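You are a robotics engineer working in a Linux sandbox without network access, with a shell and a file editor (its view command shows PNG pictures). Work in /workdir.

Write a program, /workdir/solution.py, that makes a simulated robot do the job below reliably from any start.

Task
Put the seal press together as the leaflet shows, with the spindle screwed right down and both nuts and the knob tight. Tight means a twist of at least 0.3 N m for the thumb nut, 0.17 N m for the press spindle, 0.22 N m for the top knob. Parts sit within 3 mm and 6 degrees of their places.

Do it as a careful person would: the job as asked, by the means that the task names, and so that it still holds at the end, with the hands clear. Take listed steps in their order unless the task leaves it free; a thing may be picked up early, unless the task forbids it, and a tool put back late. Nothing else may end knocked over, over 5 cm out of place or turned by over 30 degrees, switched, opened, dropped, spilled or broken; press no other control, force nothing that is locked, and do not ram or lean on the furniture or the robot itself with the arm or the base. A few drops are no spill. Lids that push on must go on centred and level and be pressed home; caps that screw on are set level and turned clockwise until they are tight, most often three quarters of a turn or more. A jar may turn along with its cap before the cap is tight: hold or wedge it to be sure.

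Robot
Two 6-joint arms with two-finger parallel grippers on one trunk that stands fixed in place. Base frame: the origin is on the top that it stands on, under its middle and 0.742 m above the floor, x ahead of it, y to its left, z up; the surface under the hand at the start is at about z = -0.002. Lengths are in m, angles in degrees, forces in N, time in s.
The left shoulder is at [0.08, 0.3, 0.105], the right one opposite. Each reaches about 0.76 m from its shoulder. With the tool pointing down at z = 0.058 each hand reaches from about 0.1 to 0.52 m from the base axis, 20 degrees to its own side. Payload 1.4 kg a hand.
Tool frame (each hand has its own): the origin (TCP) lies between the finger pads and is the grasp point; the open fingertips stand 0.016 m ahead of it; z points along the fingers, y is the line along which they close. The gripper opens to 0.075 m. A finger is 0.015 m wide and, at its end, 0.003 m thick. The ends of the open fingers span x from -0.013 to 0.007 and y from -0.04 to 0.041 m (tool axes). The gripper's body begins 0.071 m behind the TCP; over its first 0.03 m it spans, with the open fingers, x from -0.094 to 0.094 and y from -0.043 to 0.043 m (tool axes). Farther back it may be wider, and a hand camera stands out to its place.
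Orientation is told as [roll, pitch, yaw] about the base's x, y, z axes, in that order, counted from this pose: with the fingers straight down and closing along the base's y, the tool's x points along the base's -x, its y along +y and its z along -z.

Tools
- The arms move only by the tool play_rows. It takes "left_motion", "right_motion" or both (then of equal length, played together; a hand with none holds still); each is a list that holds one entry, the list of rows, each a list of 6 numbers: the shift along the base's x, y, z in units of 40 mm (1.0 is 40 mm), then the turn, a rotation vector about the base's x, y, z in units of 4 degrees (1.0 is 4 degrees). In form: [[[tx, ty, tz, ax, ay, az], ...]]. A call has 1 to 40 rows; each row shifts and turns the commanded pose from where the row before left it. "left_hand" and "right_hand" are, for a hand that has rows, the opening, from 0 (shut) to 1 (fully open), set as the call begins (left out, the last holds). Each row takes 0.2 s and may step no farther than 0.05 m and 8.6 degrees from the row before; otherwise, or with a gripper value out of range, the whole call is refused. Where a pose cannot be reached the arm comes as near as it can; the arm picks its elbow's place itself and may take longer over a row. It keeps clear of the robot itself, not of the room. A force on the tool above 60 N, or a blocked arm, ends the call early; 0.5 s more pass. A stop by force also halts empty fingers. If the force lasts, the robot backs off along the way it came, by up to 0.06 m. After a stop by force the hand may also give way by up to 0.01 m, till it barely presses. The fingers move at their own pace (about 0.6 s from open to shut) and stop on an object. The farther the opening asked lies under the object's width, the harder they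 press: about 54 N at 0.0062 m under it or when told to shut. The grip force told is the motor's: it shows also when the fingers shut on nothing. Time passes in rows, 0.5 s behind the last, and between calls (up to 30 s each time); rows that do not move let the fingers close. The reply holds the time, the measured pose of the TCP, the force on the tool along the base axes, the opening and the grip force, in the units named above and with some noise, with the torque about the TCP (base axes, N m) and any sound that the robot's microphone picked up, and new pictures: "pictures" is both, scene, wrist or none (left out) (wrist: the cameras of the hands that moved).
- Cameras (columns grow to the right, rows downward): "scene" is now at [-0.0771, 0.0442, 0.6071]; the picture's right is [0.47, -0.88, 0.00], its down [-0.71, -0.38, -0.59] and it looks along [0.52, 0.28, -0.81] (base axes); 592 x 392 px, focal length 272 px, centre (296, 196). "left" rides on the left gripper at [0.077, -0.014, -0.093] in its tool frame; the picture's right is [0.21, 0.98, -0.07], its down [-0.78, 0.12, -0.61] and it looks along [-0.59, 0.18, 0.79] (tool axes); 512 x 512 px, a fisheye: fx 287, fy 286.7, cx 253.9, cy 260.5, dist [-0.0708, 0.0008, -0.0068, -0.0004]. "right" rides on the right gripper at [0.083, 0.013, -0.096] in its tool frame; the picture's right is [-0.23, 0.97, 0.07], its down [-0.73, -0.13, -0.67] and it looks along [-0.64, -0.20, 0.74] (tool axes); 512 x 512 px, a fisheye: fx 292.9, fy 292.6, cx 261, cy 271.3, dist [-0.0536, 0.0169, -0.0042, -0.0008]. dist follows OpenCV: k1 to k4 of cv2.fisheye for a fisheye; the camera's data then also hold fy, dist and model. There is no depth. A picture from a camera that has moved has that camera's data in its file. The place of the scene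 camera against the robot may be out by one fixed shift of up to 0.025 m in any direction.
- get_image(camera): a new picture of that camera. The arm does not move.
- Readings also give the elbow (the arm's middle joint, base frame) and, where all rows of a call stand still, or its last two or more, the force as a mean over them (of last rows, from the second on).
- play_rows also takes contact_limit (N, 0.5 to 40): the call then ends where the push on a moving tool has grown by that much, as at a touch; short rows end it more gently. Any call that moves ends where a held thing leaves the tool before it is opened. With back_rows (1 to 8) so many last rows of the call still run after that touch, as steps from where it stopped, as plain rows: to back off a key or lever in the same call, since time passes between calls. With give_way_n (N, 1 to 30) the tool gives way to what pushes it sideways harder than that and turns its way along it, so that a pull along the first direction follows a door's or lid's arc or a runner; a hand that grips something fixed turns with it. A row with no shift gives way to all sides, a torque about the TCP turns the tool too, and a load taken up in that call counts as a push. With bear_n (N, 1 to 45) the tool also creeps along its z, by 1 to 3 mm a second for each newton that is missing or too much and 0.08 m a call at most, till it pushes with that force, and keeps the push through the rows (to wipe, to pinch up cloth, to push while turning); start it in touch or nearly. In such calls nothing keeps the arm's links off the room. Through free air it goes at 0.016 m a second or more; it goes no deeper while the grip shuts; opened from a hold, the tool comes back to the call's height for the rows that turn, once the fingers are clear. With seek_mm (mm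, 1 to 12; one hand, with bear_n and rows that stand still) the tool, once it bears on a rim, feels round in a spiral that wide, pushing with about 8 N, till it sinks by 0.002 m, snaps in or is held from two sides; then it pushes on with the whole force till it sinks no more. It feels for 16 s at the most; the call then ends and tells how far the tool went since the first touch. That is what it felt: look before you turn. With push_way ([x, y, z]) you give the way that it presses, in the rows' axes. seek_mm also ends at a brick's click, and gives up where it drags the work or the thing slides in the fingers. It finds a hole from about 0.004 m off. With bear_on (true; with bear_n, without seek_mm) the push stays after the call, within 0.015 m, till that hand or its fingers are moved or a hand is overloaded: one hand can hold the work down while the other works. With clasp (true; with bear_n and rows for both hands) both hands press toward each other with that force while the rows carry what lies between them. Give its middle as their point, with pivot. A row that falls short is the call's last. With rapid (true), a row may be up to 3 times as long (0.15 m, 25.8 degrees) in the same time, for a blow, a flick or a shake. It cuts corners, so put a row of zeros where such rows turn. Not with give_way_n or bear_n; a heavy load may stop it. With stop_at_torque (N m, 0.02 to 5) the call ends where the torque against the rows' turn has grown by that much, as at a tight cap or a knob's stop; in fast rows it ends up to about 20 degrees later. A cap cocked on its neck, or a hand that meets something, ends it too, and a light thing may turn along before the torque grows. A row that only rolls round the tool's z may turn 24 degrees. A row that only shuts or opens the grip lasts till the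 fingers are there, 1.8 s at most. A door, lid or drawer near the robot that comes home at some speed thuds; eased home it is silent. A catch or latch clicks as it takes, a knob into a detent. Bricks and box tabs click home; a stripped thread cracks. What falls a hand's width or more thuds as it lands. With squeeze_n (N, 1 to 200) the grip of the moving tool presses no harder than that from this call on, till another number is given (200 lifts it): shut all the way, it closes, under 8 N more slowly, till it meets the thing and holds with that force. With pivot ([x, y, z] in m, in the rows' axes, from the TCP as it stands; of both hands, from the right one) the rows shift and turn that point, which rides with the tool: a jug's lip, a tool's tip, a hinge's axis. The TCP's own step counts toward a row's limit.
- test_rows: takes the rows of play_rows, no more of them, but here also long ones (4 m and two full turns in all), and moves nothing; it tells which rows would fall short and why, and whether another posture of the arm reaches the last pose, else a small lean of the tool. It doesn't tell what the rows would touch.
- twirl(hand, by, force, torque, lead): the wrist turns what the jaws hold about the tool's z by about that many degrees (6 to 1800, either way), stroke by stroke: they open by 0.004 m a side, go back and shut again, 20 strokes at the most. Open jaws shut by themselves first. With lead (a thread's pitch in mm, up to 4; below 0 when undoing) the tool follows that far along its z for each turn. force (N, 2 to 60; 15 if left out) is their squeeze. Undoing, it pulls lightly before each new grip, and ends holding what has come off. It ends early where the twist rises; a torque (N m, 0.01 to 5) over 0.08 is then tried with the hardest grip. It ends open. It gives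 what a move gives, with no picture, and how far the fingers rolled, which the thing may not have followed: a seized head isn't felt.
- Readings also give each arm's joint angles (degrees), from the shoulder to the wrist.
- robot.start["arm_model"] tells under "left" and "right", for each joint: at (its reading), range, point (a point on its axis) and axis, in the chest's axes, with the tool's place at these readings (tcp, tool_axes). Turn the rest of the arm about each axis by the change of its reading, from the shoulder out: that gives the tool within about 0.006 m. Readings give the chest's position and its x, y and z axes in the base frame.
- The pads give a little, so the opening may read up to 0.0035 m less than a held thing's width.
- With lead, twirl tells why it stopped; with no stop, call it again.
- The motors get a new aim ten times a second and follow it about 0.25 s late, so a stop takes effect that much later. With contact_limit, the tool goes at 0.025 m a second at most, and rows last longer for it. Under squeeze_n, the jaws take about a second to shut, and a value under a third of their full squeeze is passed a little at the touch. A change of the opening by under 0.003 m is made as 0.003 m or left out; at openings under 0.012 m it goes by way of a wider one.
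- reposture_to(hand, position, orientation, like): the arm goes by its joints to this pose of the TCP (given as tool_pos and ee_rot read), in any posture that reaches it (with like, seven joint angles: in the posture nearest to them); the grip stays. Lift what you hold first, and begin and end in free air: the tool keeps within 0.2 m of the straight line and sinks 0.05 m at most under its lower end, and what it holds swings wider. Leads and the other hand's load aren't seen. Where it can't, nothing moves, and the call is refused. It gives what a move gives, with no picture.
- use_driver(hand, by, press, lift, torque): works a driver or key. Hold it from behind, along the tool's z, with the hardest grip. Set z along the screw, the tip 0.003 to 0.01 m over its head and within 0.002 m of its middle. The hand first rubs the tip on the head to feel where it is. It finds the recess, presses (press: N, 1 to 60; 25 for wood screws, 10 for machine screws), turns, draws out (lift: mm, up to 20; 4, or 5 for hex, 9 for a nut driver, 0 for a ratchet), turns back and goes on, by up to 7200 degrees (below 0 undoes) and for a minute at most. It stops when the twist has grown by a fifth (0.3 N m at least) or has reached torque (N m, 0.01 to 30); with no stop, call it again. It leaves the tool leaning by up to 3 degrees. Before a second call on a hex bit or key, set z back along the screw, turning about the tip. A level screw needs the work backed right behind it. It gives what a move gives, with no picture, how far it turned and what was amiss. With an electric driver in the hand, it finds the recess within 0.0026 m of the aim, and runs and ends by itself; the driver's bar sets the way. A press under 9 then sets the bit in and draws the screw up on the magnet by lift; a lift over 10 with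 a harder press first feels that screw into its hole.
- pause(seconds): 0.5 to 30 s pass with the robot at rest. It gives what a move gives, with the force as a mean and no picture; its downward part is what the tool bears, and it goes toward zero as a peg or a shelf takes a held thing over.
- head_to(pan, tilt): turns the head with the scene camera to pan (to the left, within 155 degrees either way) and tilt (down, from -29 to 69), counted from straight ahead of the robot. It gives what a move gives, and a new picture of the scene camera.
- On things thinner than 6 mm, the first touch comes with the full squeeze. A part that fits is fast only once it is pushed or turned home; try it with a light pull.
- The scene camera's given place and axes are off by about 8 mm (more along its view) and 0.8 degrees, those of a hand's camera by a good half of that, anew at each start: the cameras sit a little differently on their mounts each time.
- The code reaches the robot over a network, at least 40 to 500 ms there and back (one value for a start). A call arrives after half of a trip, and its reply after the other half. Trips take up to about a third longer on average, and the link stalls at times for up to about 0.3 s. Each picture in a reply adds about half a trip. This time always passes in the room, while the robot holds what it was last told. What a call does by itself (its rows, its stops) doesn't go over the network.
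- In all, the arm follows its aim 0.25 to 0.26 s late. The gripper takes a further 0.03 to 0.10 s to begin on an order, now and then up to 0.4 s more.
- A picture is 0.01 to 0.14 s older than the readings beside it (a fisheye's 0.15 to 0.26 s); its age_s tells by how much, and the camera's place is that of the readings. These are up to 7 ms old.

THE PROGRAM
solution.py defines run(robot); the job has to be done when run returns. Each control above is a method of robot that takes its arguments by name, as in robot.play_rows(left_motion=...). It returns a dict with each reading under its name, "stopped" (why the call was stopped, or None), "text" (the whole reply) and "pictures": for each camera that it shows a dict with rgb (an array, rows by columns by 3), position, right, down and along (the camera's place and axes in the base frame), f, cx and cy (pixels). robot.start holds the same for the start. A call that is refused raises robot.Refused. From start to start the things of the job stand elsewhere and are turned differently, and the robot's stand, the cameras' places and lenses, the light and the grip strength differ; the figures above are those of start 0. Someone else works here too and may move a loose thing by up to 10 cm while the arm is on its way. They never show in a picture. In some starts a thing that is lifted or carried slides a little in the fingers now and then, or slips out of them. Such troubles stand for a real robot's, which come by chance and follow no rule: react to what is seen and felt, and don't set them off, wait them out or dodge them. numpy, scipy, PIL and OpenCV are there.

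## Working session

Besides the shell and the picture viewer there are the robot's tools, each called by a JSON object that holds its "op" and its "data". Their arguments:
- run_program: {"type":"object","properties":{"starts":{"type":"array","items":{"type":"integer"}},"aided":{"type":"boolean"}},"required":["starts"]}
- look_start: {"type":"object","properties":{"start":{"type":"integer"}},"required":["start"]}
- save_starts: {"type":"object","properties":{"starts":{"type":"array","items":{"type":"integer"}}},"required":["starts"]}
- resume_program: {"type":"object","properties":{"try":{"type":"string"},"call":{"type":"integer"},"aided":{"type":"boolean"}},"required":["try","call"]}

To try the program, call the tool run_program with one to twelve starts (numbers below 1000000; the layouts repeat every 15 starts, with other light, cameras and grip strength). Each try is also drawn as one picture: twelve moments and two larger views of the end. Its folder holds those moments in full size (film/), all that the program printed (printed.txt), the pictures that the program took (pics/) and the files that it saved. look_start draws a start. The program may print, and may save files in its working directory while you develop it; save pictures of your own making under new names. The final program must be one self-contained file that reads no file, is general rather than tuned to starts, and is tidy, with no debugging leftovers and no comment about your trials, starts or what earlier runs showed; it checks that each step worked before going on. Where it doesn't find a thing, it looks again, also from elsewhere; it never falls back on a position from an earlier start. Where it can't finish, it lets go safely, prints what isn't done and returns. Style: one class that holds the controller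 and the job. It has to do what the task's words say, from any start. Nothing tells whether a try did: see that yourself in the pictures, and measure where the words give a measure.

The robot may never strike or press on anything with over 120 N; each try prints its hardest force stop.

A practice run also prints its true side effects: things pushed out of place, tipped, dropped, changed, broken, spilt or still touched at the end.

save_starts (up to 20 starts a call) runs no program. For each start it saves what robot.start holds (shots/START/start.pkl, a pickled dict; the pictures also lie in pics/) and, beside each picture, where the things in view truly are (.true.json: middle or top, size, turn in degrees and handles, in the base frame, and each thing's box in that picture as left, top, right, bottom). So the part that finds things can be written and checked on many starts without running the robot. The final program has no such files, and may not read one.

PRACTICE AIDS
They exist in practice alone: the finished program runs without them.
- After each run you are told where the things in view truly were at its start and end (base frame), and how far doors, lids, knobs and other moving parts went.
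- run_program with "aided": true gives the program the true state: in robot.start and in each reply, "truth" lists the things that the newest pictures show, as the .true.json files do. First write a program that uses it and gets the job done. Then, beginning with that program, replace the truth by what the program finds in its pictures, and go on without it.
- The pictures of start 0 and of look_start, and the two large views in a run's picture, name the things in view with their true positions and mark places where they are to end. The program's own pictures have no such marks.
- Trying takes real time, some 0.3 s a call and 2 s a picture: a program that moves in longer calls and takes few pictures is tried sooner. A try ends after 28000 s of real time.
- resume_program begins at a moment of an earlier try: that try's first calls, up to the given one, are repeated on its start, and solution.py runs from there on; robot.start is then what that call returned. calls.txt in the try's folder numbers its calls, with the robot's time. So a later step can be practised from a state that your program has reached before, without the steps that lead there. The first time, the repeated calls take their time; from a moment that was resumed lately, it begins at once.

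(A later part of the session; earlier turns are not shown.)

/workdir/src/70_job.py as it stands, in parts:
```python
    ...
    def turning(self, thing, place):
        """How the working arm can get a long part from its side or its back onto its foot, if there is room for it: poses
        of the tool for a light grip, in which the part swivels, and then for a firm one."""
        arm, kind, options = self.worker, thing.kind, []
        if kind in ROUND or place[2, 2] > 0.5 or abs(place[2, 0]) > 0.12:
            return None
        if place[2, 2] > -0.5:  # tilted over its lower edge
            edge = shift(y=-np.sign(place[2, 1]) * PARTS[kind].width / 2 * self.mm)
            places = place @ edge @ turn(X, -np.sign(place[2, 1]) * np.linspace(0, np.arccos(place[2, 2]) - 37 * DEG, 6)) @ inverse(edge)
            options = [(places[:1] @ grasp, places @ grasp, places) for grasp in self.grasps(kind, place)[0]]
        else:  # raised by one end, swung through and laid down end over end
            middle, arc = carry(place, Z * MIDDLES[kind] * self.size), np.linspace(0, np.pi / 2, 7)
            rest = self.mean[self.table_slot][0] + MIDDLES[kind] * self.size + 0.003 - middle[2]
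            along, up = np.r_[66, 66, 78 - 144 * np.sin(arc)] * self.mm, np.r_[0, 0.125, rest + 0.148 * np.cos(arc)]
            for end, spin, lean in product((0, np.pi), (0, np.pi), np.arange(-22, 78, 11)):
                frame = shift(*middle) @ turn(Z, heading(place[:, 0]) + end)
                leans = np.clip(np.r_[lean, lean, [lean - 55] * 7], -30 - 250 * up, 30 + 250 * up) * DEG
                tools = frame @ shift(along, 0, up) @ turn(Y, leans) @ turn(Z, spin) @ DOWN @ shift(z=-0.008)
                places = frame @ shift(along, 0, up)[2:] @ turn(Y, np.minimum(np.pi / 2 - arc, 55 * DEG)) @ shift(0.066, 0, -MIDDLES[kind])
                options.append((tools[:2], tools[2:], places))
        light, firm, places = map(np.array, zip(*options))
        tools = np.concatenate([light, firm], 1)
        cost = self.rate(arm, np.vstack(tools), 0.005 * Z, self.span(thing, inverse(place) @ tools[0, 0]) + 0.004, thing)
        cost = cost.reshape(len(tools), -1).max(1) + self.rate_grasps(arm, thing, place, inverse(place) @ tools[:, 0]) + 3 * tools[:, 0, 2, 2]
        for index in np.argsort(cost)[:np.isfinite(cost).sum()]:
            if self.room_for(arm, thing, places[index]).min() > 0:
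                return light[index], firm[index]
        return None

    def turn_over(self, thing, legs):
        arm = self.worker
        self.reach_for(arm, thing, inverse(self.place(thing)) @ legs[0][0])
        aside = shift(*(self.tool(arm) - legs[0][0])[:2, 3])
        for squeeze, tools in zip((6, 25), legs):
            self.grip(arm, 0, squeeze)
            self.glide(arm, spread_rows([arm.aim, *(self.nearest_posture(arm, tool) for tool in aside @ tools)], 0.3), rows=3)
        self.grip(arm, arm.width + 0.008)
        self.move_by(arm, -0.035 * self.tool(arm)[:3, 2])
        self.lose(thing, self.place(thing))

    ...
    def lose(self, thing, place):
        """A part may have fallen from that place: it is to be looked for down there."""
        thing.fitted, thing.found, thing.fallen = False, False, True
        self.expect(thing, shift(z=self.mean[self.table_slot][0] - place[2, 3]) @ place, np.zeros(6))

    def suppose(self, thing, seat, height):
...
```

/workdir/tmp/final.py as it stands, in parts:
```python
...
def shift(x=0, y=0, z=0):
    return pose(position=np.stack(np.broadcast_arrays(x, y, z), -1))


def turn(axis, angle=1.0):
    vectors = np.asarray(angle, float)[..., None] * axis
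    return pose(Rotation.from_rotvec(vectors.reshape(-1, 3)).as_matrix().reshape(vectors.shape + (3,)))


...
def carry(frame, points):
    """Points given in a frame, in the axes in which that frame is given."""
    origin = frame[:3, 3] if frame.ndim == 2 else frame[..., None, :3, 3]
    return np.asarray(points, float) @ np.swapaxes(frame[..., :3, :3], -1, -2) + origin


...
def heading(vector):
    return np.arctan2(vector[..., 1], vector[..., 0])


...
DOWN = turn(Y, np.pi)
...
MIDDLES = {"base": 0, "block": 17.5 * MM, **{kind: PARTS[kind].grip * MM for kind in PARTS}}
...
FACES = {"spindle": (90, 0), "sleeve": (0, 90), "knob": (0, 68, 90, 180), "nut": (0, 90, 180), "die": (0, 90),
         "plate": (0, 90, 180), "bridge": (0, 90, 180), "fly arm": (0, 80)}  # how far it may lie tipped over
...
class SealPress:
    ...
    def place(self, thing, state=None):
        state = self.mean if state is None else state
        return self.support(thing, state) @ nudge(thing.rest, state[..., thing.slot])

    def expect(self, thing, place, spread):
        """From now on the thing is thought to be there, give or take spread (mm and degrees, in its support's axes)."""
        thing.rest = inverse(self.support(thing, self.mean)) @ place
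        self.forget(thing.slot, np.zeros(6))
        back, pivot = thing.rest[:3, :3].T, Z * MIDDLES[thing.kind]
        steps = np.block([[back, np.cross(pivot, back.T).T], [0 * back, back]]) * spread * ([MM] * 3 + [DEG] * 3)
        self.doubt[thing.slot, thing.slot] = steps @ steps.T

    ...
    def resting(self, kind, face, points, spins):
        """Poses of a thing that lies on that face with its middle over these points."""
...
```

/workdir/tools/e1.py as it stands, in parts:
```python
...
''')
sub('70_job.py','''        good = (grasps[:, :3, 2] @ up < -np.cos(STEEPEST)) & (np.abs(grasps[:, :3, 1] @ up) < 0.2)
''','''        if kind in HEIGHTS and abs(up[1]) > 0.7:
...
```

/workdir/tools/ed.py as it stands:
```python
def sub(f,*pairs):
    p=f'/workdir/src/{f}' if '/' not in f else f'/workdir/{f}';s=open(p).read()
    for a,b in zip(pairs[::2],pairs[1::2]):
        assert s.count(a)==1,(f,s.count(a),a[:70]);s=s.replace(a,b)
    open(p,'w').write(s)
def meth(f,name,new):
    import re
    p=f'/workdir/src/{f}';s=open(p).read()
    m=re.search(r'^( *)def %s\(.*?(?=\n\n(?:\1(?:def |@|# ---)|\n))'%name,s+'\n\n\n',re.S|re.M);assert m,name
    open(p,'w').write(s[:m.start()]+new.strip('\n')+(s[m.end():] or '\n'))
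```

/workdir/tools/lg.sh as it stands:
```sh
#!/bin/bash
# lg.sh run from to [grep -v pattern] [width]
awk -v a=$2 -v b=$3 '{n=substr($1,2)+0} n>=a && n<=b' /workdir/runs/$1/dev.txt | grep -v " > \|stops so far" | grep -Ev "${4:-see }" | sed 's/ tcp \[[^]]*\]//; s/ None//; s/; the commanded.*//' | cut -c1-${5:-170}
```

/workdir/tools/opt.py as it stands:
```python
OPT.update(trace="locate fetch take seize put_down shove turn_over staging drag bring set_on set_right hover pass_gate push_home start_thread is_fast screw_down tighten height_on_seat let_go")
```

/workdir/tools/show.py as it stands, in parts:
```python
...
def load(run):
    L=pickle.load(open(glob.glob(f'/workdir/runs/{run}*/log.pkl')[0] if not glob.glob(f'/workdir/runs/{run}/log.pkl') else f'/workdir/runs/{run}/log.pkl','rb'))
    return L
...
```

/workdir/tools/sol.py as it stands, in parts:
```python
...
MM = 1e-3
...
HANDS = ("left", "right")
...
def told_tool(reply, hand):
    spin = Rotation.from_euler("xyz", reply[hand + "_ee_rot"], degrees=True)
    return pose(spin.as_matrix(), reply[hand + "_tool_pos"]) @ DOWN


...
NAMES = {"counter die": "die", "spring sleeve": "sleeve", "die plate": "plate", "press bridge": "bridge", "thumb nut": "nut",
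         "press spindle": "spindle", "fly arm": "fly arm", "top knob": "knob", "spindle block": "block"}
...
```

```bash
cd /workdir/tools && cat > d3.py <<'E'
# d3.py run a b name : per call pose of the tool and truth of a thing
from sol import *
import sys
run=sys.argv[1];a,b=map(int,sys.argv[2:4]);name=sys.argv[4]
L=pickle.load(open(f'../runs/{run}/log.pkl','rb'))
for i in range(a,min(b,len(L))):
    n,k,r=L[i];h=[h for h in HANDS if h+'_motion' in k]
    if not h: continue
    h=h[0];T=told_tool(r,h)
    print(i,len(k[h+'_motion'][0]),(T[:3,3]/MM).round(),'z',T[:3,2].round(2),'F',r[h+'_force'],'w',r[h+'_grip_width'],r[h+'_grip_force'],k.get('squeeze_n',''),[(t['centre'],t['yaw'],t['tilt']) for t in r.get('truth') or [] if NAMES.get(t['name'])==name])
E
python3 d3.py 020_start42 78 104 plate | cut -c1-170
```

```text
78 1 [220.  82.  43.] z [ 0.21  0.29 -0.93] F [-0.1, -0.3, 0.9] w 0.055 0.1  [([0.182, 0.037, 0.013], -121.0, 180)]
79 2 [221.  84.  36.] z [ 0.2   0.29 -0.94] F [-0.6, 0.8, 1.8] w 0.055 0.0  [([0.182, 0.037, 0.013], -121.0, 180)]
80 2 [222.  85.  26.] z [ 0.2   0.29 -0.94] F [-1.1, 0.4, 0.9] w 0.055 0.0  [([0.182, 0.037, 0.013], -121.0, 180)]
81 1 [222.  86.  22.] z [ 0.2   0.29 -0.94] F [-3.0, -2.9, 0.4] w 0.055 0.1  [([0.182, 0.037, 0.013], -121.0, 180)]
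82 1 [222.  87.  22.] z [ 0.2   0.29 -0.94] F [-2.3, -4.0, 0.6] w 0.0415 5.4 6 [([0.182, 0.037, 0.013], -122.0, 180)]
83 3 [224.  92.  49.] z [ 0.2   0.29 -0.94] F [0.3, 1.2, -3.8] w 0.0414 4.7  [([0.186, 0.043, 0.024], -121.0, 168)]
84 3 [225.  93.  88.] z [ 0.2   0.29 -0.94] F [0.2, 0.6, -3.5] w 0.0414 4.7  [([0.19, 0.05, 0.043], -121.0, 151)]
85 3 [224.  90. 128.] z [ 0.2   0.29 -0.94] F [0.8, 0.7, -4.9] w 0.0414 4.6  [([0.196, 0.059, 0.062], -120.0, 131)]
86 2 [222.  85. 145.] z [ 0.2   0.28 -0.94] F [0.8, 1.4, -4.7] w 0.0414 4.4  [([0.199, 0.064, 0.069], -119.0, 120)]
87 1 [222.  84. 146.] z [ 0.2   0.28 -0.94] F [-0.9, -3.2, -6.8] w 0.0413 24.7 25 [([0.199, 0.063, 0.07], -119.0, 120)]
88 3 [220.  87. 144.] z [ 0.23  0.33 -0.91] F [2.2, 4.9, 2.1] w 0.0414 25.9  [([0.198, 0.065, 0.069], -118.0, 120)]
89 3 [223.  95. 143.] z [ 0.27  0.43 -0.86] F [2.0, 4.1, 0.3] w 0.0414 25.7  [([0.202, 0.074, 0.069], -118.0, 120)]
90 3 [225. 100. 144.] z [ 0.32  0.51 -0.8 ] F [2.1, 3.7, 0.5] w 0.0413 25.2  [([0.205, 0.081, 0.07], -118.0, 118)]
91 3 [226. 103. 145.] z [ 0.37  0.58 -0.72] F [1.4, 4.0, -0.1] w 0.0413 25.1  [([0.208, 0.087, 0.071], -116.0, 115)]
92 3 [225. 102. 147.] z [ 0.4   0.65 -0.64] F [2.6, 4.3, -0.8] w 0.0413 25.2  [([0.21, 0.09, 0.073], -116.0, 111)]
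93 3 [224.  98. 149.] z [ 0.44  0.7  -0.56] F [1.2, 4.5, -1.9] w 0.0413 25.0  [([0.212, 0.091, 0.074], -115.0, 105)]
94 3 [222.  90. 150.] z [ 0.47  0.75 -0.47] F [0.9, 3.7, -3.4] w 0.0413 25.1  [([0.213, 0.089, 0.075], -110.0, 99)]
95 3 [205.  62. 151.] z [ 0.47  0.76 -0.45] F [1.8, 3.1, -3.3] w 0.0413 25.4  [([0.196, 0.064, 0.077], -112.0, 98)]
96 3 [188.  34. 148.] z [ 0.47  0.75 -0.47] F [1.7, 3.0, -0.9] w 0.0413 25.1  [([0.178, 0.035, 0.074], -117.0, 99)]
97 3 [180.  23. 146.] z [ 0.47  0.75 -0.48] F [1.9, 2.1, 6.4] w 0.0413 24.9  [([0.169, 0.025, 0.074], -122.0, 99)]
98 3 [180.  23. 138.] z [ 0.47  0.74 -0.49] F [1.9, 2.3, 13.9] w 0.0415 26.4  [([0.169, 0.026, 0.074], -122.0, 99)]
99 3 [176.  16. 104.] z [ 0.43  0.68 -0.6 ] F [1.1, 2.9, 4.8] w 0.0414 25.6  [([0.153, 0.001, 0.065], -123.0, 127)]
100 3 [155. -25.  44.] z [ 0.31  0.48 -0.82] F [-0.4, -1.5, -1.2] w 0.0414 25.2  [([0.123, -0.058, 0.025], -122.0, 166)]
101 3 [154. -27.  26.] z [ 0.28  0.41 -0.87] F [-1.4, -3.6, 1.8] w 0.0414 25.3  [([0.121, -0.062, 0.014], -122.0, 175)]
102 1 [154. -25.  26.] z [ 0.28  0.41 -0.87] F [-1.5, -2.9, -0.6] w 0.0493 0.1 200 [([0.122, -0.062, 0.013], -122.0, 180)]
103 4 [146. -38.  57.] z [ 0.28  0.42 -0.86] F [1.3, -0.2, -2.8] w 0.0493 0.0  [([0.122, -0.062, 0.013], -122.0, 180)]
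```

```bash
cd /workdir/tools && python3 d3.py 020_start42 203 228 plate | cut -c1-150; ./lg.sh 020_start42 220 262 "see (base|cand|sleeve|die|nut|knob|bridge|spindle|fly|block)" 150
```

```text
203 1 [178.  61.  25.] z [ 0.09  0.14 -0.99] F [0.1, -3.2, 0.5] w 0.0416 6.0 6 [([0.145, 0.007, 0.013], -116.0, 180)]
204 3 [181.  68.  50.] z [ 0.09  0.14 -0.99] F [1.1, -0.6, -4.5] w 0.0414 4.5  [([0.147, 0.016, 0.023], -116.0, 168)]
205 3 [181.  70.  89.] z [ 0.09  0.14 -0.99] F [0.0, 0.6, -4.2] w 0.0414 4.2  [([0.15, 0.023, 0.042], -115.0, 153)]
206 3 [180.  66. 130.] z [ 0.08  0.14 -0.99] F [0.4, 0.6, -4.0] w 0.0415 4.6  [([0.154, 0.033, 0.061], -115.0, 133)]
207 2 [178.  61. 148.] z [ 0.08  0.14 -0.99] F [-0.6, -0.3, -4.6] w 0.0414 4.6  [([0.156, 0.038, 0.068], -114.0, 121)]
208 1 [178.  61. 148.] z [ 0.08  0.13 -0.99] F [0.4, 3.0, -1.5] w 0.0413 24.5 25 [([0.156, 0.038, 0.068], -114.0, 121)]
209 3 [177.  62. 146.] z [ 0.11  0.19 -0.97] F [1.4, 4.8, 1.0] w 0.0414 25.2  [([0.156, 0.038, 0.068], -113.0, 121)]
210 3 [180.  70. 145.] z [ 0.16  0.29 -0.94] F [1.8, 4.4, 0.9] w 0.0414 25.5  [([0.159, 0.046, 0.068], -112.0, 122)]
211 3 [181.  73. 146.] z [ 0.21  0.38 -0.9 ] F [1.0, 4.2, 2.0] w 0.0413 24.9  [([0.161, 0.052, 0.069], -112.0, 120)]
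212 3 [182.  77. 146.] z [ 0.25  0.48 -0.84] F [1.5, 4.3, 0.9] w 0.0413 24.9  [([0.164, 0.058, 0.07], -111.0, 118)]
213 3 [183.  77. 148.] z [ 0.29  0.56 -0.78] F [1.1, 5.2, -2.3] w 0.0413 25.1  [([0.166, 0.061, 0.071], -111.0, 115)]
214 3 [182.  75. 150.] z [ 0.33  0.63 -0.7 ] F [1.5, 2.9, -0.4] w 0.0413 24.9  [([0.168, 0.064, 0.073], -109.0, 110)]
215 3 [181.  71. 151.] z [ 0.36  0.7  -0.62] F [1.2, 3.0, -1.6] w 0.0413 25.0  [([0.17, 0.066, 0.074], -108.0, 105)]
216 3 [180.  64. 152.] z [ 0.39  0.75 -0.54] F [1.0, 4.3, -1.4] w 0.0413 24.7  [([0.172, 0.065, 0.075], -103.0, 99)]
217 3 [171.  43. 152.] z [ 0.4   0.78 -0.48] F [1.0, 3.3, -1.2] w 0.0413 24.7  [([0.164, 0.048, 0.076], -100.0, 95)]
218 3 [156.  13. 149.] z [ 0.4   0.79 -0.47] F [1.7, 2.3, -0.7] w 0.0413 24.8  [([0.148, 0.021, 0.074], -105.0, 94)]
219 3 [147.  -4. 147.] z [ 0.4   0.79 -0.47] F [1.3, 2.4, 4.5] w 0.0414 25.1  [([0.139, 0.007, 0.074], -117.0, 92)]
220 3 [145.  -6. 141.] z [ 0.41  0.78 -0.48] F [1.7, -1.2, 13.0] w 0.0414 25.4  [([0.138, 0.006, 0.073], -117.0, 92)]
221 3 [146.  -9. 122.] z [ 0.41  0.74 -0.54] F [-1.6, -2.4, 19.6] w 0.0414 25.0  [([0.138, 0.006, 0.074], -139.0, 91)]
222 8 [156.   5. 138.] z [ 0.4   0.76 -0.52] F [-1.6, -2.5, -4.7] w 0.0413 25.1  [([0.149, 0.013, 0.079], -76.0, 93)]
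223 10 [156.  15. 121.] z [ 0.03  0.04 -1.  ] F [-1.8, -3.8, -1.0] w 0.075 0.0  [([0.118, -0.082, 0.013], 29.0, 0)]
224 1 [155.  12. 122.] z [ 0.02  0.03 -1.  ] F [-0.8, -3.9, -2.6] w 0.075 0.1  [([0.118, -0.082, 0.013], 29.0, 0)]
225 3 [150.   1. 160.] z [ 0.06  0.2  -0.98] F [1.3, 3.8, 2.7] w 0.075 0.0  [([0.118, -0.082, 0.013], 29.0, 0)]
226 1 [150.   2. 160.] z [ 0.06  0.21 -0.98] F [1.3, 2.1, 0.1] w 0.075 0.0  [([0.118, -0.082, 0.013], 29.0, 0)]
227 16 [ 167. -360.  180.] z [ 0.24 -0.15 -0.96] F [0.5, 0.3, 2.0] w 0.075 0.0  [([0.118, -0.082, 0.013], 29.0, 0)]
[222 694s] !!! TROUBLE the right arm met something @ step>fetch>turn_over>glide
[222 694s] === MARK recovered cpu 134 wall 475
[222 694s] < height_on_seat w 41.3 F [-1.6 -2.5 -4.7] M [-0.11 0.07 -0.03] [0.149 0.013 0.079] yaw -76.0 tilt 93
[224 698s]   not found ['plate']
[224 698s]   see plate no sc 0.07 sh 1.00 len 777 d 0.19 chi -1 [1.2 -0.7 -0. 0. 0.1 -0.1] err [28.8 88.8 7.6] true [0.118 -0.082 0.013] yaw 29.0 tilt
[226 706s]   not found ['plate']
[228 717s]   FOUND plate True face 0 sc 0.89 col 0.80 len 204 chi 1 [122. -86. 19.] err [4.5 -3.9 2.6] true [0.118 -0.082 0.013] yaw 29.0 tilt 0
[230 723s]   FOUND plate True face 0 sc 0.97 col 0.77 len 696 chi 1 [121. -84. 20.] err [3.3 -1.5 3.8] true [0.118 -0.082 0.013] yaw 29.0 tilt 0
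[230 723s]  < locate w 75.0 F [-1.4 -3.0 -1.1] M [-0.02 0.04 0.05] [0.118 -0.082 0.013] yaw 29.0 tilt 0
[233 734s]    see plate OK sc 0.94 sh 1.00 len 909 d 0.17 chi 1 [0.3 1.9 0.7 0.4 -0. 0.1] err [2.8 -0.4 4.2] true [0.118 -0.082 0.013] yaw 29.0 tilt 0
[235 737s]    see plate OK sc 0.93 sh 1.00 len 921 d 0.16 chi 0 [-0.1 -0. 0.4 0.1 0. -0.] err [2.7 -0.5 4.4] true [0.118 -0.082 0.013] yaw 29.0 tilt 0
[239 742s]   < seize w 41.2 F [-0.4 0.5 2.6] M [-0.01 0.04 -0.07] part [255. 104.7 2.3] tilt [-0.7 0.4] yaw -99.2 [0.118 -0.082 0.013] yaw 29.0 tilt 0
[241 744s]   see plate held OK sc 0.88 sh 0.84 len 793 d 0.14 chi 2 [0.7 -0.4 -0. -0.7 0.1 -0.4] err [3.4 -1.8 5.5] true [0.12 -0.081 0.047] yaw 29.0 
[241 744s]  < take w 41.2 F [-0.6 -0.3 -4.9] M [0.06 0.02 0.02] part [253.6 102.6 38.] tilt [-0.3 0.8] yaw -99.5 [0.12 -0.081 0.047] yaw 29.0 tilt 1
[241 744s] < fetch w 41.2 F [-0.6 -0.3 -4.9] M [0.06 0.02 0.02] part [253.6 102.6 38.] tilt [-0.3 0.8] yaw -99.5 [0.12 -0.081 0.047] yaw 29.0 tilt 1
[243 750s]  see plate held OK sc 0.81 sh 0.84 len 790 d 0.14 chi 1 [0. -0.2 0.2 -0.7 0.2 -0.2] err [3.7 0.2 0.4] true [0.353 -0.216 0.12] yaw -52.0 ti
[243 750s] < bring [0. 0. 41.3] w 41.2 F [-1.2 0.2 -3.6] M [-0.03 0.06 0.04] part [-3.9 5.9 107.5] tilt [0.3 -1.3] yaw 178.9 [0.353 -0.216 0.12] yaw -
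[245 752s]    see plate held OK sc 0.78 sh 0.84 len 790 d 0.14 chi 0 [0.1 -0.3 -0. -0.7 -0. -0.] err [5.6 -0.9 0.4] true [0.358 -0.206 0.11] yaw -51.0
[247 755s]    see plate held OK sc 0.81 sh 0.84 len 792 d 0.14 chi 0 [-0. -0.2 -0. -0.5 0. -0.] err [5.8 -0.7 1.1] true [0.355 -0.21 0.111] yaw -51.0 
[248 757s]   < hover w 41.2 F [-0.2 -0.5 -2.2] M [0.05 0.08 0.06] part [0.3 0.7 99.2] tilt [-0.2 0.2] yaw 180.0 [0.354 -0.21 0.112] yaw -51.0 tilt 1
[253 761s]  < pass_gate [0. 0. 41.3] w 41.2 F [0.2 0.0 -2.3] M [0.06 0.08 0.01] part [0.5 0.6 89.6] tilt [-0.2 0.1] yaw 179.8 [0.354 -0.21 0.103] yaw 
[255 763s]    see plate held OK sc 0.81 sh 0.84 len 774 d 0.14 chi 0 [0. -0.2 -0.1 -0.5 0. 0.] err [4.6 -0.5 0.4] true [0.356 -0.21 0.088] yaw -51.0 t
[257 766s]    see plate held OK sc 0.79 sh 0.84 len 767 d 0.14 chi 0 [0. -0.2 -0. -0.4 -0. 0.] err [5.4 -1.9 1.8] true [0.354 -0.209 0.085] yaw -51.0 
[258 767s]   < hover w 41.2 F [-1.9 0.7 -2.4] M [0.02 0.08 0.05] part [0.2 -0.4 73.] tilt [-0.1 -0.3] yaw -179.8 [0.355 -0.209 0.085] yaw -50.0 tilt 1
[262 771s]  < pass_gate [0. 0. 41.3] w 41.2 F [0.0 0.6 -2.3] M [0.01 0.05 0.07] part [-0.2 -0.1 65.5] tilt [0.1 -0.5] yaw -179.9 [0.355 -0.21 0.078] y
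```

```bash
cd /workdir/tools && python3 - <<'E'
from ed import *
sub('70_job.py', '''            along, up = np.r_[66, 66, 78 - 144 * np.sin(arc)] * self.mm, np.r_[0, 0.125, rest + 0.148 * np.cos(arc)]
''','''            along, up = np.r_[60, 60, 78 - 138 * np.sin(arc)] * self.mm, np.r_[0, rest + 160 * self.mm * np.cos([0, *arc])]
''', 'shift(0.066, 0, -MIDDLES[kind])','shift(0.06, 0, -MIDDLES[kind])',
'''        self.expect(thing, shift(z=self.mean[self.table_slot][0] - place[2, 3]) @ place, np.zeros(6))
''','''        middle = carry(place, [Z * MIDDLES[thing.kind]])
        self.expect(thing, self.resting(thing.kind, FACES[thing.kind][0], middle, heading(place[:, 0]))[0], np.zeros(6))
''')
E
cd .. && ./build.sh && echo 'OPT.update(steps=4)' >> tools/opt.py; grep -n "MARK" runs/019_start45/dev.txt | tail -22 | cut -c1-60; grep -n "MARK" runs/019_start43/dev.txt | head -8 | cut -c1-60
```

```text
414:[358 525s] === MARK recovered cpu 32 wall 630
473:[404 588s] === MARK bridge cpu 37 wall 712
521:[440 646s] === MARK nut cpu 43 wall 785
591:[521 838s] === MARK nut cpu 48 wall 986
657:[607 1037s] === MARK spindle cpu 54 wall 1198
750:[700 1264s] === MARK flyarm cpu 67 wall 1458
853:[748 1338s] === MARK knob cpu 73 wall 1528
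883:[762 1365s] === MARK recovered cpu 76 wall 1560
910:[776 1392s] === MARK recovered cpu 79 wall 1596
1008:[795 1438s] === MARK recovered cpu 93 wall 1642
1107:[814 1483s] === MARK recovered cpu 107 wall 1687
1241:[837 1543s] === MARK recovered cpu 124 wall 1747
1376:[860 1603s] === MARK recovered cpu 142 wall 1806
1494:[881 1657s] === MARK recovered cpu 158 wall 1859
1609:[902 1709s] === MARK recovered cpu 173 wall 1907
1723:[923 1762s] === MARK recovered cpu 187 wall 1960
1835:[944 1812s] === MARK recovered cpu 203 wall 2009
1949:[965 1864s] === MARK recovered cpu 218 wall 2058
2084:[988 1923s] === MARK recovered cpu 235 wall 2112
2215:[1011 1982s] === MARK recovered cpu 251 wall 2164
2329:[1032 2034s] === MARK recovered cpu 266 wall 2210
2330:[1033 2037s] === MARK end cpu 266 wall 2212
94:[13 32s] === MARK die cpu 9 wall 48
145:[45 76s] === MARK sleeve cpu 12 wall 99
205:[96 142s] === MARK sleeve cpu 18 wall 173
223:[101 155s] === MARK recovered cpu 21 wall 187
297:[155 230s] === MARK plate cpu 31 wall 265
322:[171 262s] === MARK recovered cpu 34 wall 295
445:[207 379s] === MARK recovered cpu 79 wall 430
604:[255 541s] === MARK recovered cpu 135 wall 614
```

{"op": "resume_program", "data": {"try": "019_start42", "call": 191, "aided": true}}

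```text
start 42: the program ran to its end; ended at 533 s after 130 calls; force stops 0; side effects: none; picture: runs/021_start42/film.png
truly, at the start (base frame, m): counter die middle [0.521, -0.504, 0.005], turned 30.0 degrees; spring sleeve middle [0.174, 0.084, 0.013], turned -28.0 degrees; die plate middle [0.448, -0.115, 0.013], turned -54.0 degrees; press bridge middle [0.165, -0.096, 0.007], turned -152.0 degrees; fly arm middle [0.738, -0.32, 0.01], turned -104.0 degrees; thumb nut middle [0.258, -0.364, 0.004], turned 70.0 degrees; thumb nut middle [0.07, 0.048, 0.004], turned -2.0 degrees; press spindle middle [0.514, -0.43, 0.012], turned -81.0 degrees; top knob middle [0.256, 0.004, 0.01], turned 149.0 degrees; spindle block middle [0.533, -0.35, 0.014], turned -73.0 degrees; leaflet middle [0.587, -0.007, 0.133], turned -54.0 degrees
truly, at the end (base frame, m): counter die middle [0.355, -0.209, 0.021], turned 74.0 degrees; spring sleeve middle [0.316, -0.163, 0.035], turned 167.0 degrees; spring sleeve middle [0.394, -0.258, 0.035], turned -116.0 degrees; die plate middle [0.355, -0.211, 0.055], turned -51.0 degrees; press bridge middle [0.165, -0.096, 0.007], turned -152.0 degrees; fly arm middle [0.738, -0.32, 0.01], turned -104.0 degrees; thumb nut middle [0.258, -0.364, 0.004], turned 70.0 degrees; thumb nut middle [0.07, 0.048, 0.004], turned -2.0 degrees; press spindle middle [0.514, -0.43, 0.012], turned -81.0 degrees; top knob middle [0.256, 0.004, 0.01], turned 149.0 degrees; spindle block middle [0.533, -0.35, 0.014], turned -73.0 degrees; leaflet middle [0.588, -0.007, 0.133], turned -54.0 degrees
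Trouble: the right arm stopped in row 3 (right hand): the held thing left the tool; the commanded pose is now the measured one.
Trouble: the right arm stopped in row 2 (right hand): the held thing left the tool; the commanded pose is now the measured one.
Traceback (most recent call last):
  File "solution.py", line 1975, in run
    job.work()
    ~~~~~~~~^^
  File "solution.py", line 1771, in work
    self.step(*step)
    ~~~~~~~~~^^^^^^^
  File "solution.py", line 1899, in step
    raise KeyboardInterrupt
KeyboardInterrupt
```

```bash
cd /workdir/tools && ./lg.sh 021_start42 0 130 "see |fingers|hover|gate|off \[|table \[" 140 | head -70; python3 d3.py 021_start42 40 100 plate | grep -v "w 0.075" | cut -c1-130 | head -60
```

```text
[0 256s] resumed /workdir/runs/020_start42/mark_0000_plate.pkl 0.0
[0 256s] === MARK plate cpu 0 wall 0
[6 269s] < height_on_seat w 74.6 F [1.2 1.2 0.6] M [-0.08 0.0 0.05] [0.514 -0.139 0.013] yaw -67.0 tilt 180
[8 273s]   not found ['plate']
[10 281s]   not found ['plate']
[12 290s]   FOUND plate True face 180 sc 0.72 col 0.62 len 167 chi 0 [516. -137. 12.] err [2.4 1.7 1.7] true [0.514 -0.139 0.013] yaw -67.0 
[14 296s]   FOUND plate True face 180 sc 0.95 col 0.73 len 714 chi 0 [517. -137. 12.] err [3.3 2.1 1.6] true [0.514 -0.139 0.013] yaw -67.0 
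[14 296s]  < locate w 74.6 F [-5.2 -1.5 -1.5] M [0.02 0.07 0.06] [0.514 -0.139 0.013] yaw -67.0 tilt 180
[14 296s]  < staging (left,[5.7 0. 9.1],[184.5 39.9 31.4]) w 74.6 F [-5.2 -1.5 -1.5] M [0.02 0.07 0.06] [0.514 -0.139 0.013] yaw -67.0 tilt 
[36 350s]   < seize w 40.9 F [4.3 -4.4 3.1] M [0.19 0.11 0.02] part [-46.6 -171.7 33.9] tilt [-0.1 -0.4] yaw -16.5 [0.516 -0.142 0.013] yaw 
[38 353s]  < take w 40.9 F [8.1 -6.2 -3.7] M [-0.02 -0.03 0.07] part [-24.9 -176.8 49.9] tilt [3. -0.1] yaw -16.5 [0.505 -0.12 0.028] yaw -6
[48 367s]   < let_go w 52.9 F [0.2 -0.9 -1.7] M [-0.01 -0.08 0.07]
[48 367s]  < put_down w 52.9 F [0.2 -0.9 -1.7] M [-0.01 -0.08 0.07]
[51 377s]   FOUND plate True face 180 sc 0.95 col 0.80 len 838 chi 5 [183. 40. 15.] err [1.9 -0.1 5.4] true [0.181 0.04 0.013] yaw -121.0 ti
[51 377s]  < locate w 74.6 F [-2.2 -6.4 -1.7] M [0.0 0.04 -0.03] [0.181 0.04 0.013] yaw -121.0 tilt 180
[63 405s]   STOPPED play_rows stopped in row 3 (right hand): the held thing left the tool
[63 405s] !!! TROUBLE the right arm stopped in row 3 (right hand): the held thing left the tool
[63 405s] === MARK recovered cpu 45 wall 144
[63 405s] < height_on_seat w 12.4 F [0.9 2.7 1.6] M [0.02 0.0 -0.01] [0.203 0.083 0.013] yaw -124.0 tilt 180
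[65 407s]   FOUND plate True face 180 sc 0.94 col 0.80 len 714 chi 7 [204. 83. 16.] err [1.5 -0.4 5.6] true [0.203 0.083 0.013] yaw -124.0 t
[67 420s]   FOUND plate True face 180 sc 0.94 col 0.80 len 831 chi 8 [205. 83. 16.] err [2.4 -0.1 6.1] true [0.203 0.083 0.013] yaw -124.0 t
[67 420s]  < locate w 74.6 F [2.1 5.3 1.4] M [-0.02 0.06 -0.06] [0.203 0.083 0.013] yaw -124.0 tilt 180
[83 453s]   STOPPED play_rows stopped in row 2 (right hand): the held thing left the tool
[83 453s] !!! TROUBLE the right arm stopped in row 2 (right hand): the held thing left the tool
[83 453s] === MARK recovered cpu 67 wall 200
[83 453s] < height_on_seat w 24.6 F [0.0 2.6 1.8] M [-0.04 0.04 -0.02] [0.207 0.09 0.027] yaw 56.0 tilt 1
[85 457s]   FOUND plate True face 0 sc 0.97 col 0.88 len 718 chi 5 [215. 106. 21.] err [1.9 -0.3 5.2] true [0.213 0.106 0.013] yaw 52.0 tilt
[87 471s]   FOUND plate True face 0 sc 0.95 col 0.82 len 809 chi 7 [215. 106. 22.] err [2.3 0.4 5.7] true [0.213 0.106 0.013] yaw 52.0 tilt 
[87 471s]  < locate w 75.0 F [-1.2 -4.8 -2.2] M [0.07 0.04 -0.05] [0.213 0.106 0.013] yaw 52.0 tilt 0
[96 494s]   < seize w 41.2 F [-1.5 -0.9 3.7] M [-0.07 -0.13 0.01] part [342.3 -91.8 5.1] tilt [-1. 0.2] yaw -77.1 [0.213 0.106 0.013] yaw 52
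[98 496s]  < take w 41.2 F [2.9 5.7 -2.8] M [0.05 0.02 0.09] part [340.4 -88.3 40.3] tilt [-0.8 -0.1] yaw -77.1 [0.212 0.103 0.045] yaw 52.0
[98 496s] < fetch w 41.2 F [2.9 5.7 -2.8] M [0.05 0.02 0.09] part [340.4 -88.3 40.3] tilt [-0.8 -0.1] yaw -77.1 [0.212 0.103 0.045] yaw 52.0
[100 503s] < bring [0. 0. 41.4] w 41.2 F [-0.2 0.3 -1.8] M [-0.01 0.05 0.03] part [-2.3 0.3 108.7] tilt [0.8 -0.2] yaw 179.7 [0.356 -0.212 0
[126 527s]  < push_home w 41.2 F [3.0 0.2 6.8] M [0.07 0.25 0.05] part [0.1 0.1 41.4] tilt [-0. 0.3] yaw 179.8 [0.355 -0.211 0.055] yaw -51.
[128 530s]  < let_go w 53.2 F [0.3 -0.2 -1.6] M [-0.02 -0.06 0.02]
[128 530s] < set_on w 53.2 F [0.3 -0.2 -1.6] M [-0.02 -0.06 0.02] [0.355 -0.211 0.055] yaw -51.0 tilt 0
[130 533s] < height_on_seat -0.0004 w 75.0 F [0.8 -0.3 -1.2] M [-0.02 -0.04 -0.05] [0.355 -0.211 0.055] yaw -51.0 tilt 0
[130 533s] === MARK bridge cpu 90 wall 297
[130 533s] Traceback (most recent call last):
  File "solution.py", line 1975, in run
    job.work()
    ~~~~~~~~^^
  File "solution.py", line 1771, in work
    self.step(*step)
    ~~~~~~~~~^^^^^^^
  File "solution.py", line 1899, in step
    raise KeyboardInterrupt
KeyboardInterrupt

[130 533s] === MARK end cpu 90 wall 297
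40 8 [175.  36.  41.] z [-0.29 -0.6  -0.74] F [-0.4, 1.4, -0.4] w 0.0409 51.7  [([0.182, 0.044, 0.02], -121.0, 174)]
41 1 [175.  36.  39.] z [-0.29 -0.6  -0.74] F [-0.6, -0.1, -2.3] w 0.0409 51.1  [([0.182, 0.044, 0.018], -121.0, 174)]
42 1 [175.  35.  38.] z [-0.29 -0.6  -0.74] F [0.2, -0.4, -1.7] w 0.0409 50.8  [([0.182, 0.044, 0.017], -121.0, 174)]
43 1 [174.  36.  36.] z [-0.3  -0.6  -0.74] F [1.2, 0.5, -1.6] w 0.0409 51.1  [([0.181, 0.044, 0.015], -121.0, 174)]
44 1 [174.  34.  35.] z [-0.3  -0.61 -0.73] F [1.0, -0.3, -0.2] w 0.0409 51.1  [([0.181, 0.042, 0.014], -121.0, 175)]
45 1 [173.  33.  35.] z [-0.31 -0.62 -0.73] F [0.4, 1.0, 1.4] w 0.0409 51.5  [([0.18, 0.04, 0.014], -121.0, 175)]
46 1 [173.  32.  34.] z [-0.31 -0.62 -0.72] F [-0.3, 1.4, 1.8] w 0.0409 51.3  [([0.18, 0.039, 0.014], -121.0, 176)]
47 1 [172.  31.  35.] z [-0.31 -0.62 -0.72] F [1.0, 0.5, 0.9] w 0.0529 0.0 200 [([0.181, 0.04, 0.013], -121.0, 180)]
48 5 [172.  25.  79.] z [-0.31 -0.64 -0.7 ] F [0.2, -0.9, -1.7] w 0.0529 0.0  [([0.181, 0.04, 0.013], -121.0, 180)]
49 24 [164. 363. 180.] z [ 0.25  0.14 -0.96] F [-0.5, 2.6, 2.3] w 0.0529 0.0  [([0.181, 0.04, 0.013], -121.0, 180)]
50 16 [187.  37.  99.] z [-0.02 -0.03 -1.  ] F [-2.4, -6.3, -2.0] w 0.0746 0.0  [([0.181, 0.04, 0.013], -121.0, 180)]
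51 1 [187.  38.  99.] z [-0.02 -0.03 -1.  ] F [-2.2, -6.4, -1.7] w 0.0746 0.2  [([0.181, 0.04, 0.013], -121.0, 180)]
52 6 [214.  70.  56.] z [ 0.21  0.26 -0.94] F [0.1, -0.3, 1.2] w 0.0557 0.1  [([0.181, 0.04, 0.013], -121.0, 180)]
53 6 [216.  78.  50.] z [ 0.2   0.29 -0.94] F [-0.9, -3.4, -0.7] w 0.0557 0.0  [([0.181, 0.04, 0.013], -121.0, 180)]
54 1 [216.  78.  50.] z [ 0.2   0.29 -0.94] F [-2.3, -3.3, 0.7] w 0.0557 0.1  [([0.181, 0.04, 0.013], -121.0, 180)]
55 5 [214.  81.  44.] z [ 0.2   0.29 -0.94] F [-2.2, -2.0, -0.3] w 0.0557 0.1  [([0.181, 0.04, 0.013], -121.0, 180)]
56 1 [215.  80.  44.] z [ 0.2   0.29 -0.94] F [-1.7, -0.8, 0.8] w 0.0557 0.0  [([0.181, 0.04, 0.013], -121.0, 180)]
57 2 [216.  82.  37.] z [ 0.2   0.29 -0.93] F [-0.3, 0.2, 1.3] w 0.0557 0.1  [([0.181, 0.04, 0.013], -121.0, 180)]
58 2 [218.  84.  26.] z [ 0.2   0.29 -0.93] F [0.2, -0.1, 1.0] w 0.0557 0.0  [([0.181, 0.04, 0.013], -121.0, 180)]
59 1 [218.  84.  24.] z [ 0.2   0.29 -0.93] F [-0.8, -0.5, 2.8] w 0.0557 0.1  [([0.181, 0.04, 0.013], -121.0, 180)]
60 1 [219.  86.  22.] z [ 0.2   0.3  -0.93] F [-0.9, -1.0, 0.8] w 0.0416 4.1 6 [([0.181, 0.04, 0.013], -122.0, 180)]
61 3 [221.  92.  46.] z [ 0.2   0.28 -0.94] F [-1.2, -5.5, -3.4] w 0.0414 5.0  [([0.183, 0.047, 0.022], -122.0, 169)]
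62 3 [223.  97.  86.] z [ 0.2   0.29 -0.94] F [-1.4, -2.2, -2.6] w 0.0414 5.6  [([0.188, 0.058, 0.042], -122.0, 152)]
63 3 [223.  95. 128.] z [ 0.19  0.28 -0.94] F [0.9, 2.7, 1.6] w 0.0124 0.1  [([0.203, 0.083, 0.013], -124.0, 180)]
64 5 [188.  38. 106.] z [ 0.01 -0.03 -1.  ] F [-2.5, -4.8, -2.6] w 0.0746 0.1  [([0.203, 0.083, 0.013], -124.0, 180)]
65 1 [187.  37. 107.] z [ 0.01 -0.04 -1.  ] F [-1.1, -6.1, -1.8] w 0.0746 0.2  [([0.203, 0.083, 0.013], -124.0, 180)]
66 9 [206.  77. 106.] z [ 0.1   0.2  -0.98] F [1.9, 5.0, 1.1] w 0.0746 0.0  [([0.203, 0.083, 0.013], -124.0, 180)]
67 1 [207.  78. 106.] z [ 0.1   0.2  -0.97] F [2.1, 5.3, 1.4] w 0.0746 0.1  [([0.203, 0.083, 0.013], -124.0, 180)]
68 11 [169.  16.  55.] z [ 0.29  0.38 -0.88] F [1.3, 2.9, 0.3] w 0.0566 0.1  [([0.203, 0.083, 0.013], -124.0, 180)]
69 5 [171.  18.  49.] z [ 0.29  0.38 -0.88] F [0.5, 0.7, 1.6] w 0.0566 0.0  [([0.203, 0.083, 0.013], -124.0, 180)]
70 1 [171.  18.  49.] z [ 0.29  0.38 -0.88] F [-0.4, 0.3, 2.3] w 0.0566 0.1  [([0.203, 0.083, 0.013], -124.0, 180)]
71 5 [172.  22.  40.] z [ 0.29  0.37 -0.88] F [-1.6, -1.4, 0.6] w 0.0566 0.0  [([0.203, 0.083, 0.013], -124.0, 180)]
72 1 [172.  22.  40.] z [ 0.29  0.37 -0.88] F [-0.8, -1.0, 0.4] w 0.0566 0.0  [([0.203, 0.083, 0.013], -124.0, 180)]
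73 2 [173.  24.  35.] z [ 0.29  0.38 -0.88] F [-1.1, 0.2, 1.8] w 0.0566 0.2  [([0.203, 0.083, 0.013], -124.0, 180)]
74 2 [175.  28.  25.] z [ 0.29  0.38 -0.88] F [-0.1, -0.9, 1.9] w 0.0566 0.1  [([0.203, 0.083, 0.013], -124.0, 180)]
75 1 [175.  29.  22.] z [ 0.3   0.38 -0.88] F [0.0, 0.2, 1.8] w 0.0566 0.1  [([0.203, 0.083, 0.013], -124.0, 180)]
76 1 [176.  28.  21.] z [ 0.3   0.38 -0.88] F [-0.7, 1.7, 1.6] w 0.0418 5.3 6 [([0.203, 0.083, 0.013], -124.0, 180)]
77 3 [172.  30.  34.] z [ 0.32  0.43 -0.85] F [1.1, 4.5, -1.8] w 0.0414 4.3  [([0.2, 0.084, 0.017], -124.0, 173)]
78 3 [173.  33.  57.] z [ 0.36  0.5  -0.79] F [0.6, 4.1, -1.2] w 0.0414 4.4  [([0.2, 0.086, 0.029], -123.0, 163)]
79 3 [174.  36.  81.] z [ 0.41  0.58 -0.71] F [1.0, 3.5, -1.7] w 0.0418 5.6  [([0.199, 0.087, 0.041], -124.0, 153)]
80 3 [174.  35. 106.] z [ 0.45  0.64 -0.62] F [1.2, 3.4, -0.7] w 0.0418 5.4  [([0.195, 0.083, 0.054], -124.0, 140)]
81 3 [172.  33. 131.] z [ 0.48  0.7  -0.53] F [1.3, 2.6, -0.8] w 0.0416 5.5  [([0.187, 0.07, 0.066], -126.0, 125)]
82 3 [172.  28. 155.] z [ 0.51  0.74 -0.43] F [0.7, 3.7, -0.3] w 0.0416 4.7  [([0.17, 0.039, 0.075], -137.0, 99)]
83 2 [175.  29. 177.] z [ 0.54  0.76 -0.35] F [0.0, 2.6, 1.8] w 0.0246 0.0  [([0.207, 0.09, 0.027], 56.0, 1)]
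88 12 [220.  98.  67.] z [ 0.09  0.09 -0.99] F [-3.1, -5.2, -0.7] w 0.057 0.0  [([0.213, 0.106, 0.013], 52.0, 0)]
89 5 [217.  97.  61.] z [ 0.08  0.07 -0.99] F [-1.4, -4.8, -0.4] w 0.057 0.1  [([0.213, 0.106, 0.013], 52.0, 0)]
90 1 [218.  98.  61.] z [ 0.08  0.07 -0.99] F [-2.0, -1.7, 1.1] w 0.057 0.1  [([0.213, 0.106, 0.013], 52.0, 0)]
91 5 [218.  98.  53.] z [ 0.08  0.08 -0.99] F [-2.5, -5.4, 0.5] w 0.057 0.1  [([0.213, 0.106, 0.013], 52.0, 0)]
92 1 [218.  98.  53.] z [ 0.08  0.08 -0.99] F [-2.7, -5.3, -0.7] w 0.057 0.1  [([0.213, 0.106, 0.013], 52.0, 0)]
93 2 [219. 100.  46.] z [ 0.08  0.08 -0.99] F [-0.5, -0.4, 1.9] w 0.057 0.0  [([0.213, 0.106, 0.013], 52.0, 0)]
94 2 [220. 101.  36.] z [ 0.08  0.08 -0.99] F [-0.6, -0.6, 3.1] w 0.057 0.1  [([0.213, 0.106, 0.013], 52.0, 0)]
95 1 [220. 102.  32.] z [ 0.08  0.08 -0.99] F [-0.4, 0.0, 1.6] w 0.057 0.0  [([0.213, 0.106, 0.013], 52.0, 0)]
96 1 [221. 102.  32.] z [ 0.08  0.08 -0.99] F [-1.5, -0.9, 3.7] w 0.0412 51.3 200 [([0.213, 0.106, 0.013], 52.0, 0)]
97 4 [219.  98.  65.] z [ 0.07  0.08 -0.99] F [0.8, 1.3, -6.2] w 0.0412 51.4  [([0.212, 0.103, 0.044], 52.0, 1)]
98 1 [219.  98.  66.] z [ 0.08  0.08 -0.99] F [2.9, 5.7, -2.8] w 0.0412 51.0  [([0.212, 0.103, 0.045], 52.0, 1)]
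99 25 [ 356. -215.  132.] z [ 0.06 -0.15 -0.99] F [0.0, 0.9, -2.1] w 0.0412 51.4  [([0.356, -0.212, 0.121], -51.0, 1)]
```

```bash
cd /workdir/tools && python3 - <<'E'
from ed import *
sub('70_job.py', 'zip((6, 25), legs)','zip((14, 40), legs)', '@ turn(Z, spin) @ DOWN @ shift(z=-0.008)','@ turn(Z, spin) @ DOWN @ shift(z=-0.006)')
E
cd .. && ./build.sh
```

```text
(no output)
```

{"op": "resume_program", "data": {"try": "019_start42", "call": 191, "aided": true}}

```text
start 42: the program ran to its end; ended at 504 s after 130 calls; force stops 0; side effects: none; picture: runs/022_start42/film.png
truly, at the start (base frame, m): counter die middle [0.521, -0.504, 0.005], turned 30.0 degrees; spring sleeve middle [0.174, 0.084, 0.013], turned -28.0 degrees; die plate middle [0.448, -0.115, 0.013], turned -54.0 degrees; press bridge middle [0.165, -0.096, 0.007], turned -152.0 degrees; fly arm middle [0.738, -0.32, 0.01], turned -104.0 degrees; thumb nut middle [0.258, -0.364, 0.004], turned 70.0 degrees; thumb nut middle [0.07, 0.048, 0.004], turned -2.0 degrees; press spindle middle [0.514, -0.43, 0.012], turned -81.0 degrees; top knob middle [0.256, 0.004, 0.01], turned 149.0 degrees; spindle block middle [0.533, -0.35, 0.014], turned -73.0 degrees; leaflet middle [0.587, -0.007, 0.133], turned -54.0 degrees
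truly, at the end (base frame, m): counter die middle [0.355, -0.209, 0.021], turned 74.0 degrees; spring sleeve middle [0.316, -0.163, 0.035], turned 167.0 degrees; spring sleeve middle [0.394, -0.258, 0.035], turned -116.0 degrees; die plate middle [0.355, -0.211, 0.055], turned -51.0 degrees; press bridge middle [0.165, -0.096, 0.007], turned -152.0 degrees; fly arm middle [0.738, -0.32, 0.01], turned -104.0 degrees; thumb nut middle [0.258, -0.364, 0.004], turned 70.0 degrees; thumb nut middle [0.07, 0.048, 0.004], turned -2.0 degrees; press spindle middle [0.514, -0.43, 0.012], turned -81.0 degrees; top knob middle [0.256, 0.004, 0.01], turned 149.0 degrees; spindle block middle [0.533, -0.35, 0.014], turned -73.0 degrees; leaflet middle [0.588, -0.007, 0.133], turned -54.0 degrees
Traceback (most recent call last):
  File "solution.py", line 1975, in run
    job.work()
    ~~~~~~~~^^
  File "solution.py", line 1771, in work
    self.step(*step)
    ~~~~~~~~~^^^^^^^
  File "solution.py", line 1899, in step
    raise KeyboardInterrupt
KeyboardInterrupt
```

```bash
cd /workdir/tools && python3 d3.py 022_start42 60 92 plate | grep -v "w 0.074" | cut -c1-125 | awk 'NR%2'
```

```text
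60 1 [218.  85.  19.] z [ 0.2   0.28 -0.94] F [-1.6, -4.6, 1.0] w 0.0414 14.6 14 [([0.18, 0.039, 0.013], -122.0, 180)]
62 3 [222.  95.  86.] z [ 0.19  0.28 -0.94] F [0.8, 0.8, -4.0] w 0.0414 15.1  [([0.189, 0.057, 0.045], -121.0, 149)]
64 3 [220.  89. 164.] z [ 0.19  0.28 -0.94] F [1.3, -0.8, -5.8] w 0.0414 15.2  [([0.199, 0.072, 0.097], -120.0, 116)]
66 1 [216.  80. 181.] z [ 0.19  0.27 -0.94] F [2.6, 3.5, -2.9] w 0.0413 40.5 40 [([0.206, 0.082, 0.105], -111.0, 96)]
68 3 [221.  96. 170.] z [ 0.28  0.41 -0.87] F [2.3, 5.0, -1.2] w 0.0413 40.9  [([0.217, 0.106, 0.095], 36.0, 86)]
70 3 [225. 107. 163.] z [ 0.37  0.56 -0.74] F [1.8, 5.3, -1.5] w 0.0413 40.7  [([0.229, 0.129, 0.092], 52.0, 73)]
72 3 [225. 103. 157.] z [ 0.44  0.68 -0.58] F [2.8, 4.1, -2.0] w 0.0413 40.6  [([0.235, 0.135, 0.094], 55.0, 61)]
74 3 [212.  79. 154.] z [ 0.5   0.76 -0.43] F [1.4, 4.4, -2.6] w 0.0413 40.5  [([0.227, 0.118, 0.099], 56.0, 51)]
76 3 [178.  19. 130.] z [ 0.46  0.71 -0.54] F [2.9, 3.0, -3.0] w 0.0413 40.9  [([0.19, 0.053, 0.07], 56.0, 58)]
78 3 [165.   2.  92.] z [ 0.42  0.62 -0.66] F [-0.9, -1.4, -1.0] w 0.0413 40.6  [([0.184, 0.051, 0.046], 57.0, 38)]
80 3 [160. -11.  39.] z [ 0.33  0.47 -0.82] F [-1.6, -3.2, 3.0] w 0.0414 40.2  [([0.189, 0.05, 0.016], 57.0, 10)]
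82 1 [157. -15.  25.] z [ 0.29  0.42 -0.86] F [-0.5, -0.5, 0.0] w 0.0493 0.1 200 [([0.189, 0.05, 0.013], 56.0, 0)]
84 6 [187.  32. 106.] z [ 0.   -0.05 -1.  ] F [-2.1, -2.2, -0.8] w 0.075 0.1  [([0.189, 0.05, 0.013], 56.0, 0)]
86 9 [194.  44. 115.] z [ 0.01 -0.04 -1.  ] F [0.3, 0.0, -1.2] w 0.075 0.0  [([0.189, 0.05, 0.013], 56.0, 0)]
88 10 [199.  45.  65.] z [ 0.   -0.02 -1.  ] F [0.7, 0.0, 1.7] w 0.055 0.1  [([0.189, 0.05, 0.013], 56.0, 0)]
90 1 [197.  45.  62.] z [-0.   -0.03 -1.  ] F [0.3, 0.7, 1.2] w 0.055 0.1  [([0.189, 0.05, 0.013], 56.0, 0)]
```

```bash
cd /workdir/tools && cat drops.py | head -30; python3 drops.py '01*' 2>&1 | cut -c1-150 | tail -30
```

```text
import glob,re,sys
for f in sorted(glob.glob('/workdir/runs/%s_start*/dev.txt'%sys.argv[1])):
    L=open(f).read().split('\n');step=''
    for i,l in enumerate(L):
        m=re.search('=== MARK (\w+)',l)
        if m and m[1]!='recovered':step=m[1]
        if 'STOPPED' in l and 'left the tool' in l:
            k=step.replace('flyarm','fly arm')
            nx=next((x for x in L[i:] if 'FOUND '+k in x),'')
            print(f.split('/')[-2],l.split(']')[0],step,re.search('row \d+',l)[0],'|',nx.split(']')[0],' '.join(nx.split()[5:9]),nx.split('true')[-1])
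/workdir/tools/drops.py:5: SyntaxWarning: invalid escape sequence '\w'
  m=re.search('=== MARK (\w+)',l)
/workdir/tools/drops.py:10: SyntaxWarning: invalid escape sequence '\d'
  print(f.split('/')[-2],l.split(']')[0],step,re.search('row \d+',l)[0],'|',nx.split(']')[0],' '.join(nx.split()[5:9]),nx.split('true')[-1])
012_start5 [306 579s nut row 1 |   
012_start6 [374 687s nut row 16 |   
012_start8 [353 610s nut row 7 |   
018_start32 [118 181s sleeve row 6 | [122 186s face 0 sc 0.99  [0.116 0.067 0.008] yaw -25.0 tilt 0
018_start32 [452 776s spindle row 5 | [456 783s face 90 sc 0.59  [0.266 -0.333 0.006] yaw 164.0 tilt 90
018_start32 [617 1130s flyarm row 5 | [621 1137s True face 0 sc  [0.443 -0.257 0.004] yaw -97.0 tilt 0
018_start33 [417 753s spindle row 1 |   
018_start33 [470 902s spindle row 2 |   
018_start42 [306 472s nut row 5 | [310 477s face 0 sc 0.94 [310 477s]   FOUND nut True face 0 sc 0.94 col 0.68 len 110 chi 1 [85. 62. 10.]
018_start42 [905 1574s nut row 4 | [910 1580s face 0 sc 0.99  [0.286 -0.056 0.004] yaw 76.0 tilt 180
018_start42 [2109 3741s nut row 17 |   
019_start35 [255 368s nut row 1 | [259 373s face 180 sc 0.97  [0.446 -0.131 0.002] yaw -63.0 tilt 180
019_start35 [300 460s nut row 8 | [304 466s face 90 sc 0.79  [0.374 -0.395 0.008] yaw 167.0 tilt 94
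019_start42 [189 253s plate row 6 |   
019_start43 [169 259s plate row 7 | [173 265s face 0 sc 0.91  [0.403 -0.141 0.02] yaw -82.0 tilt 17
```

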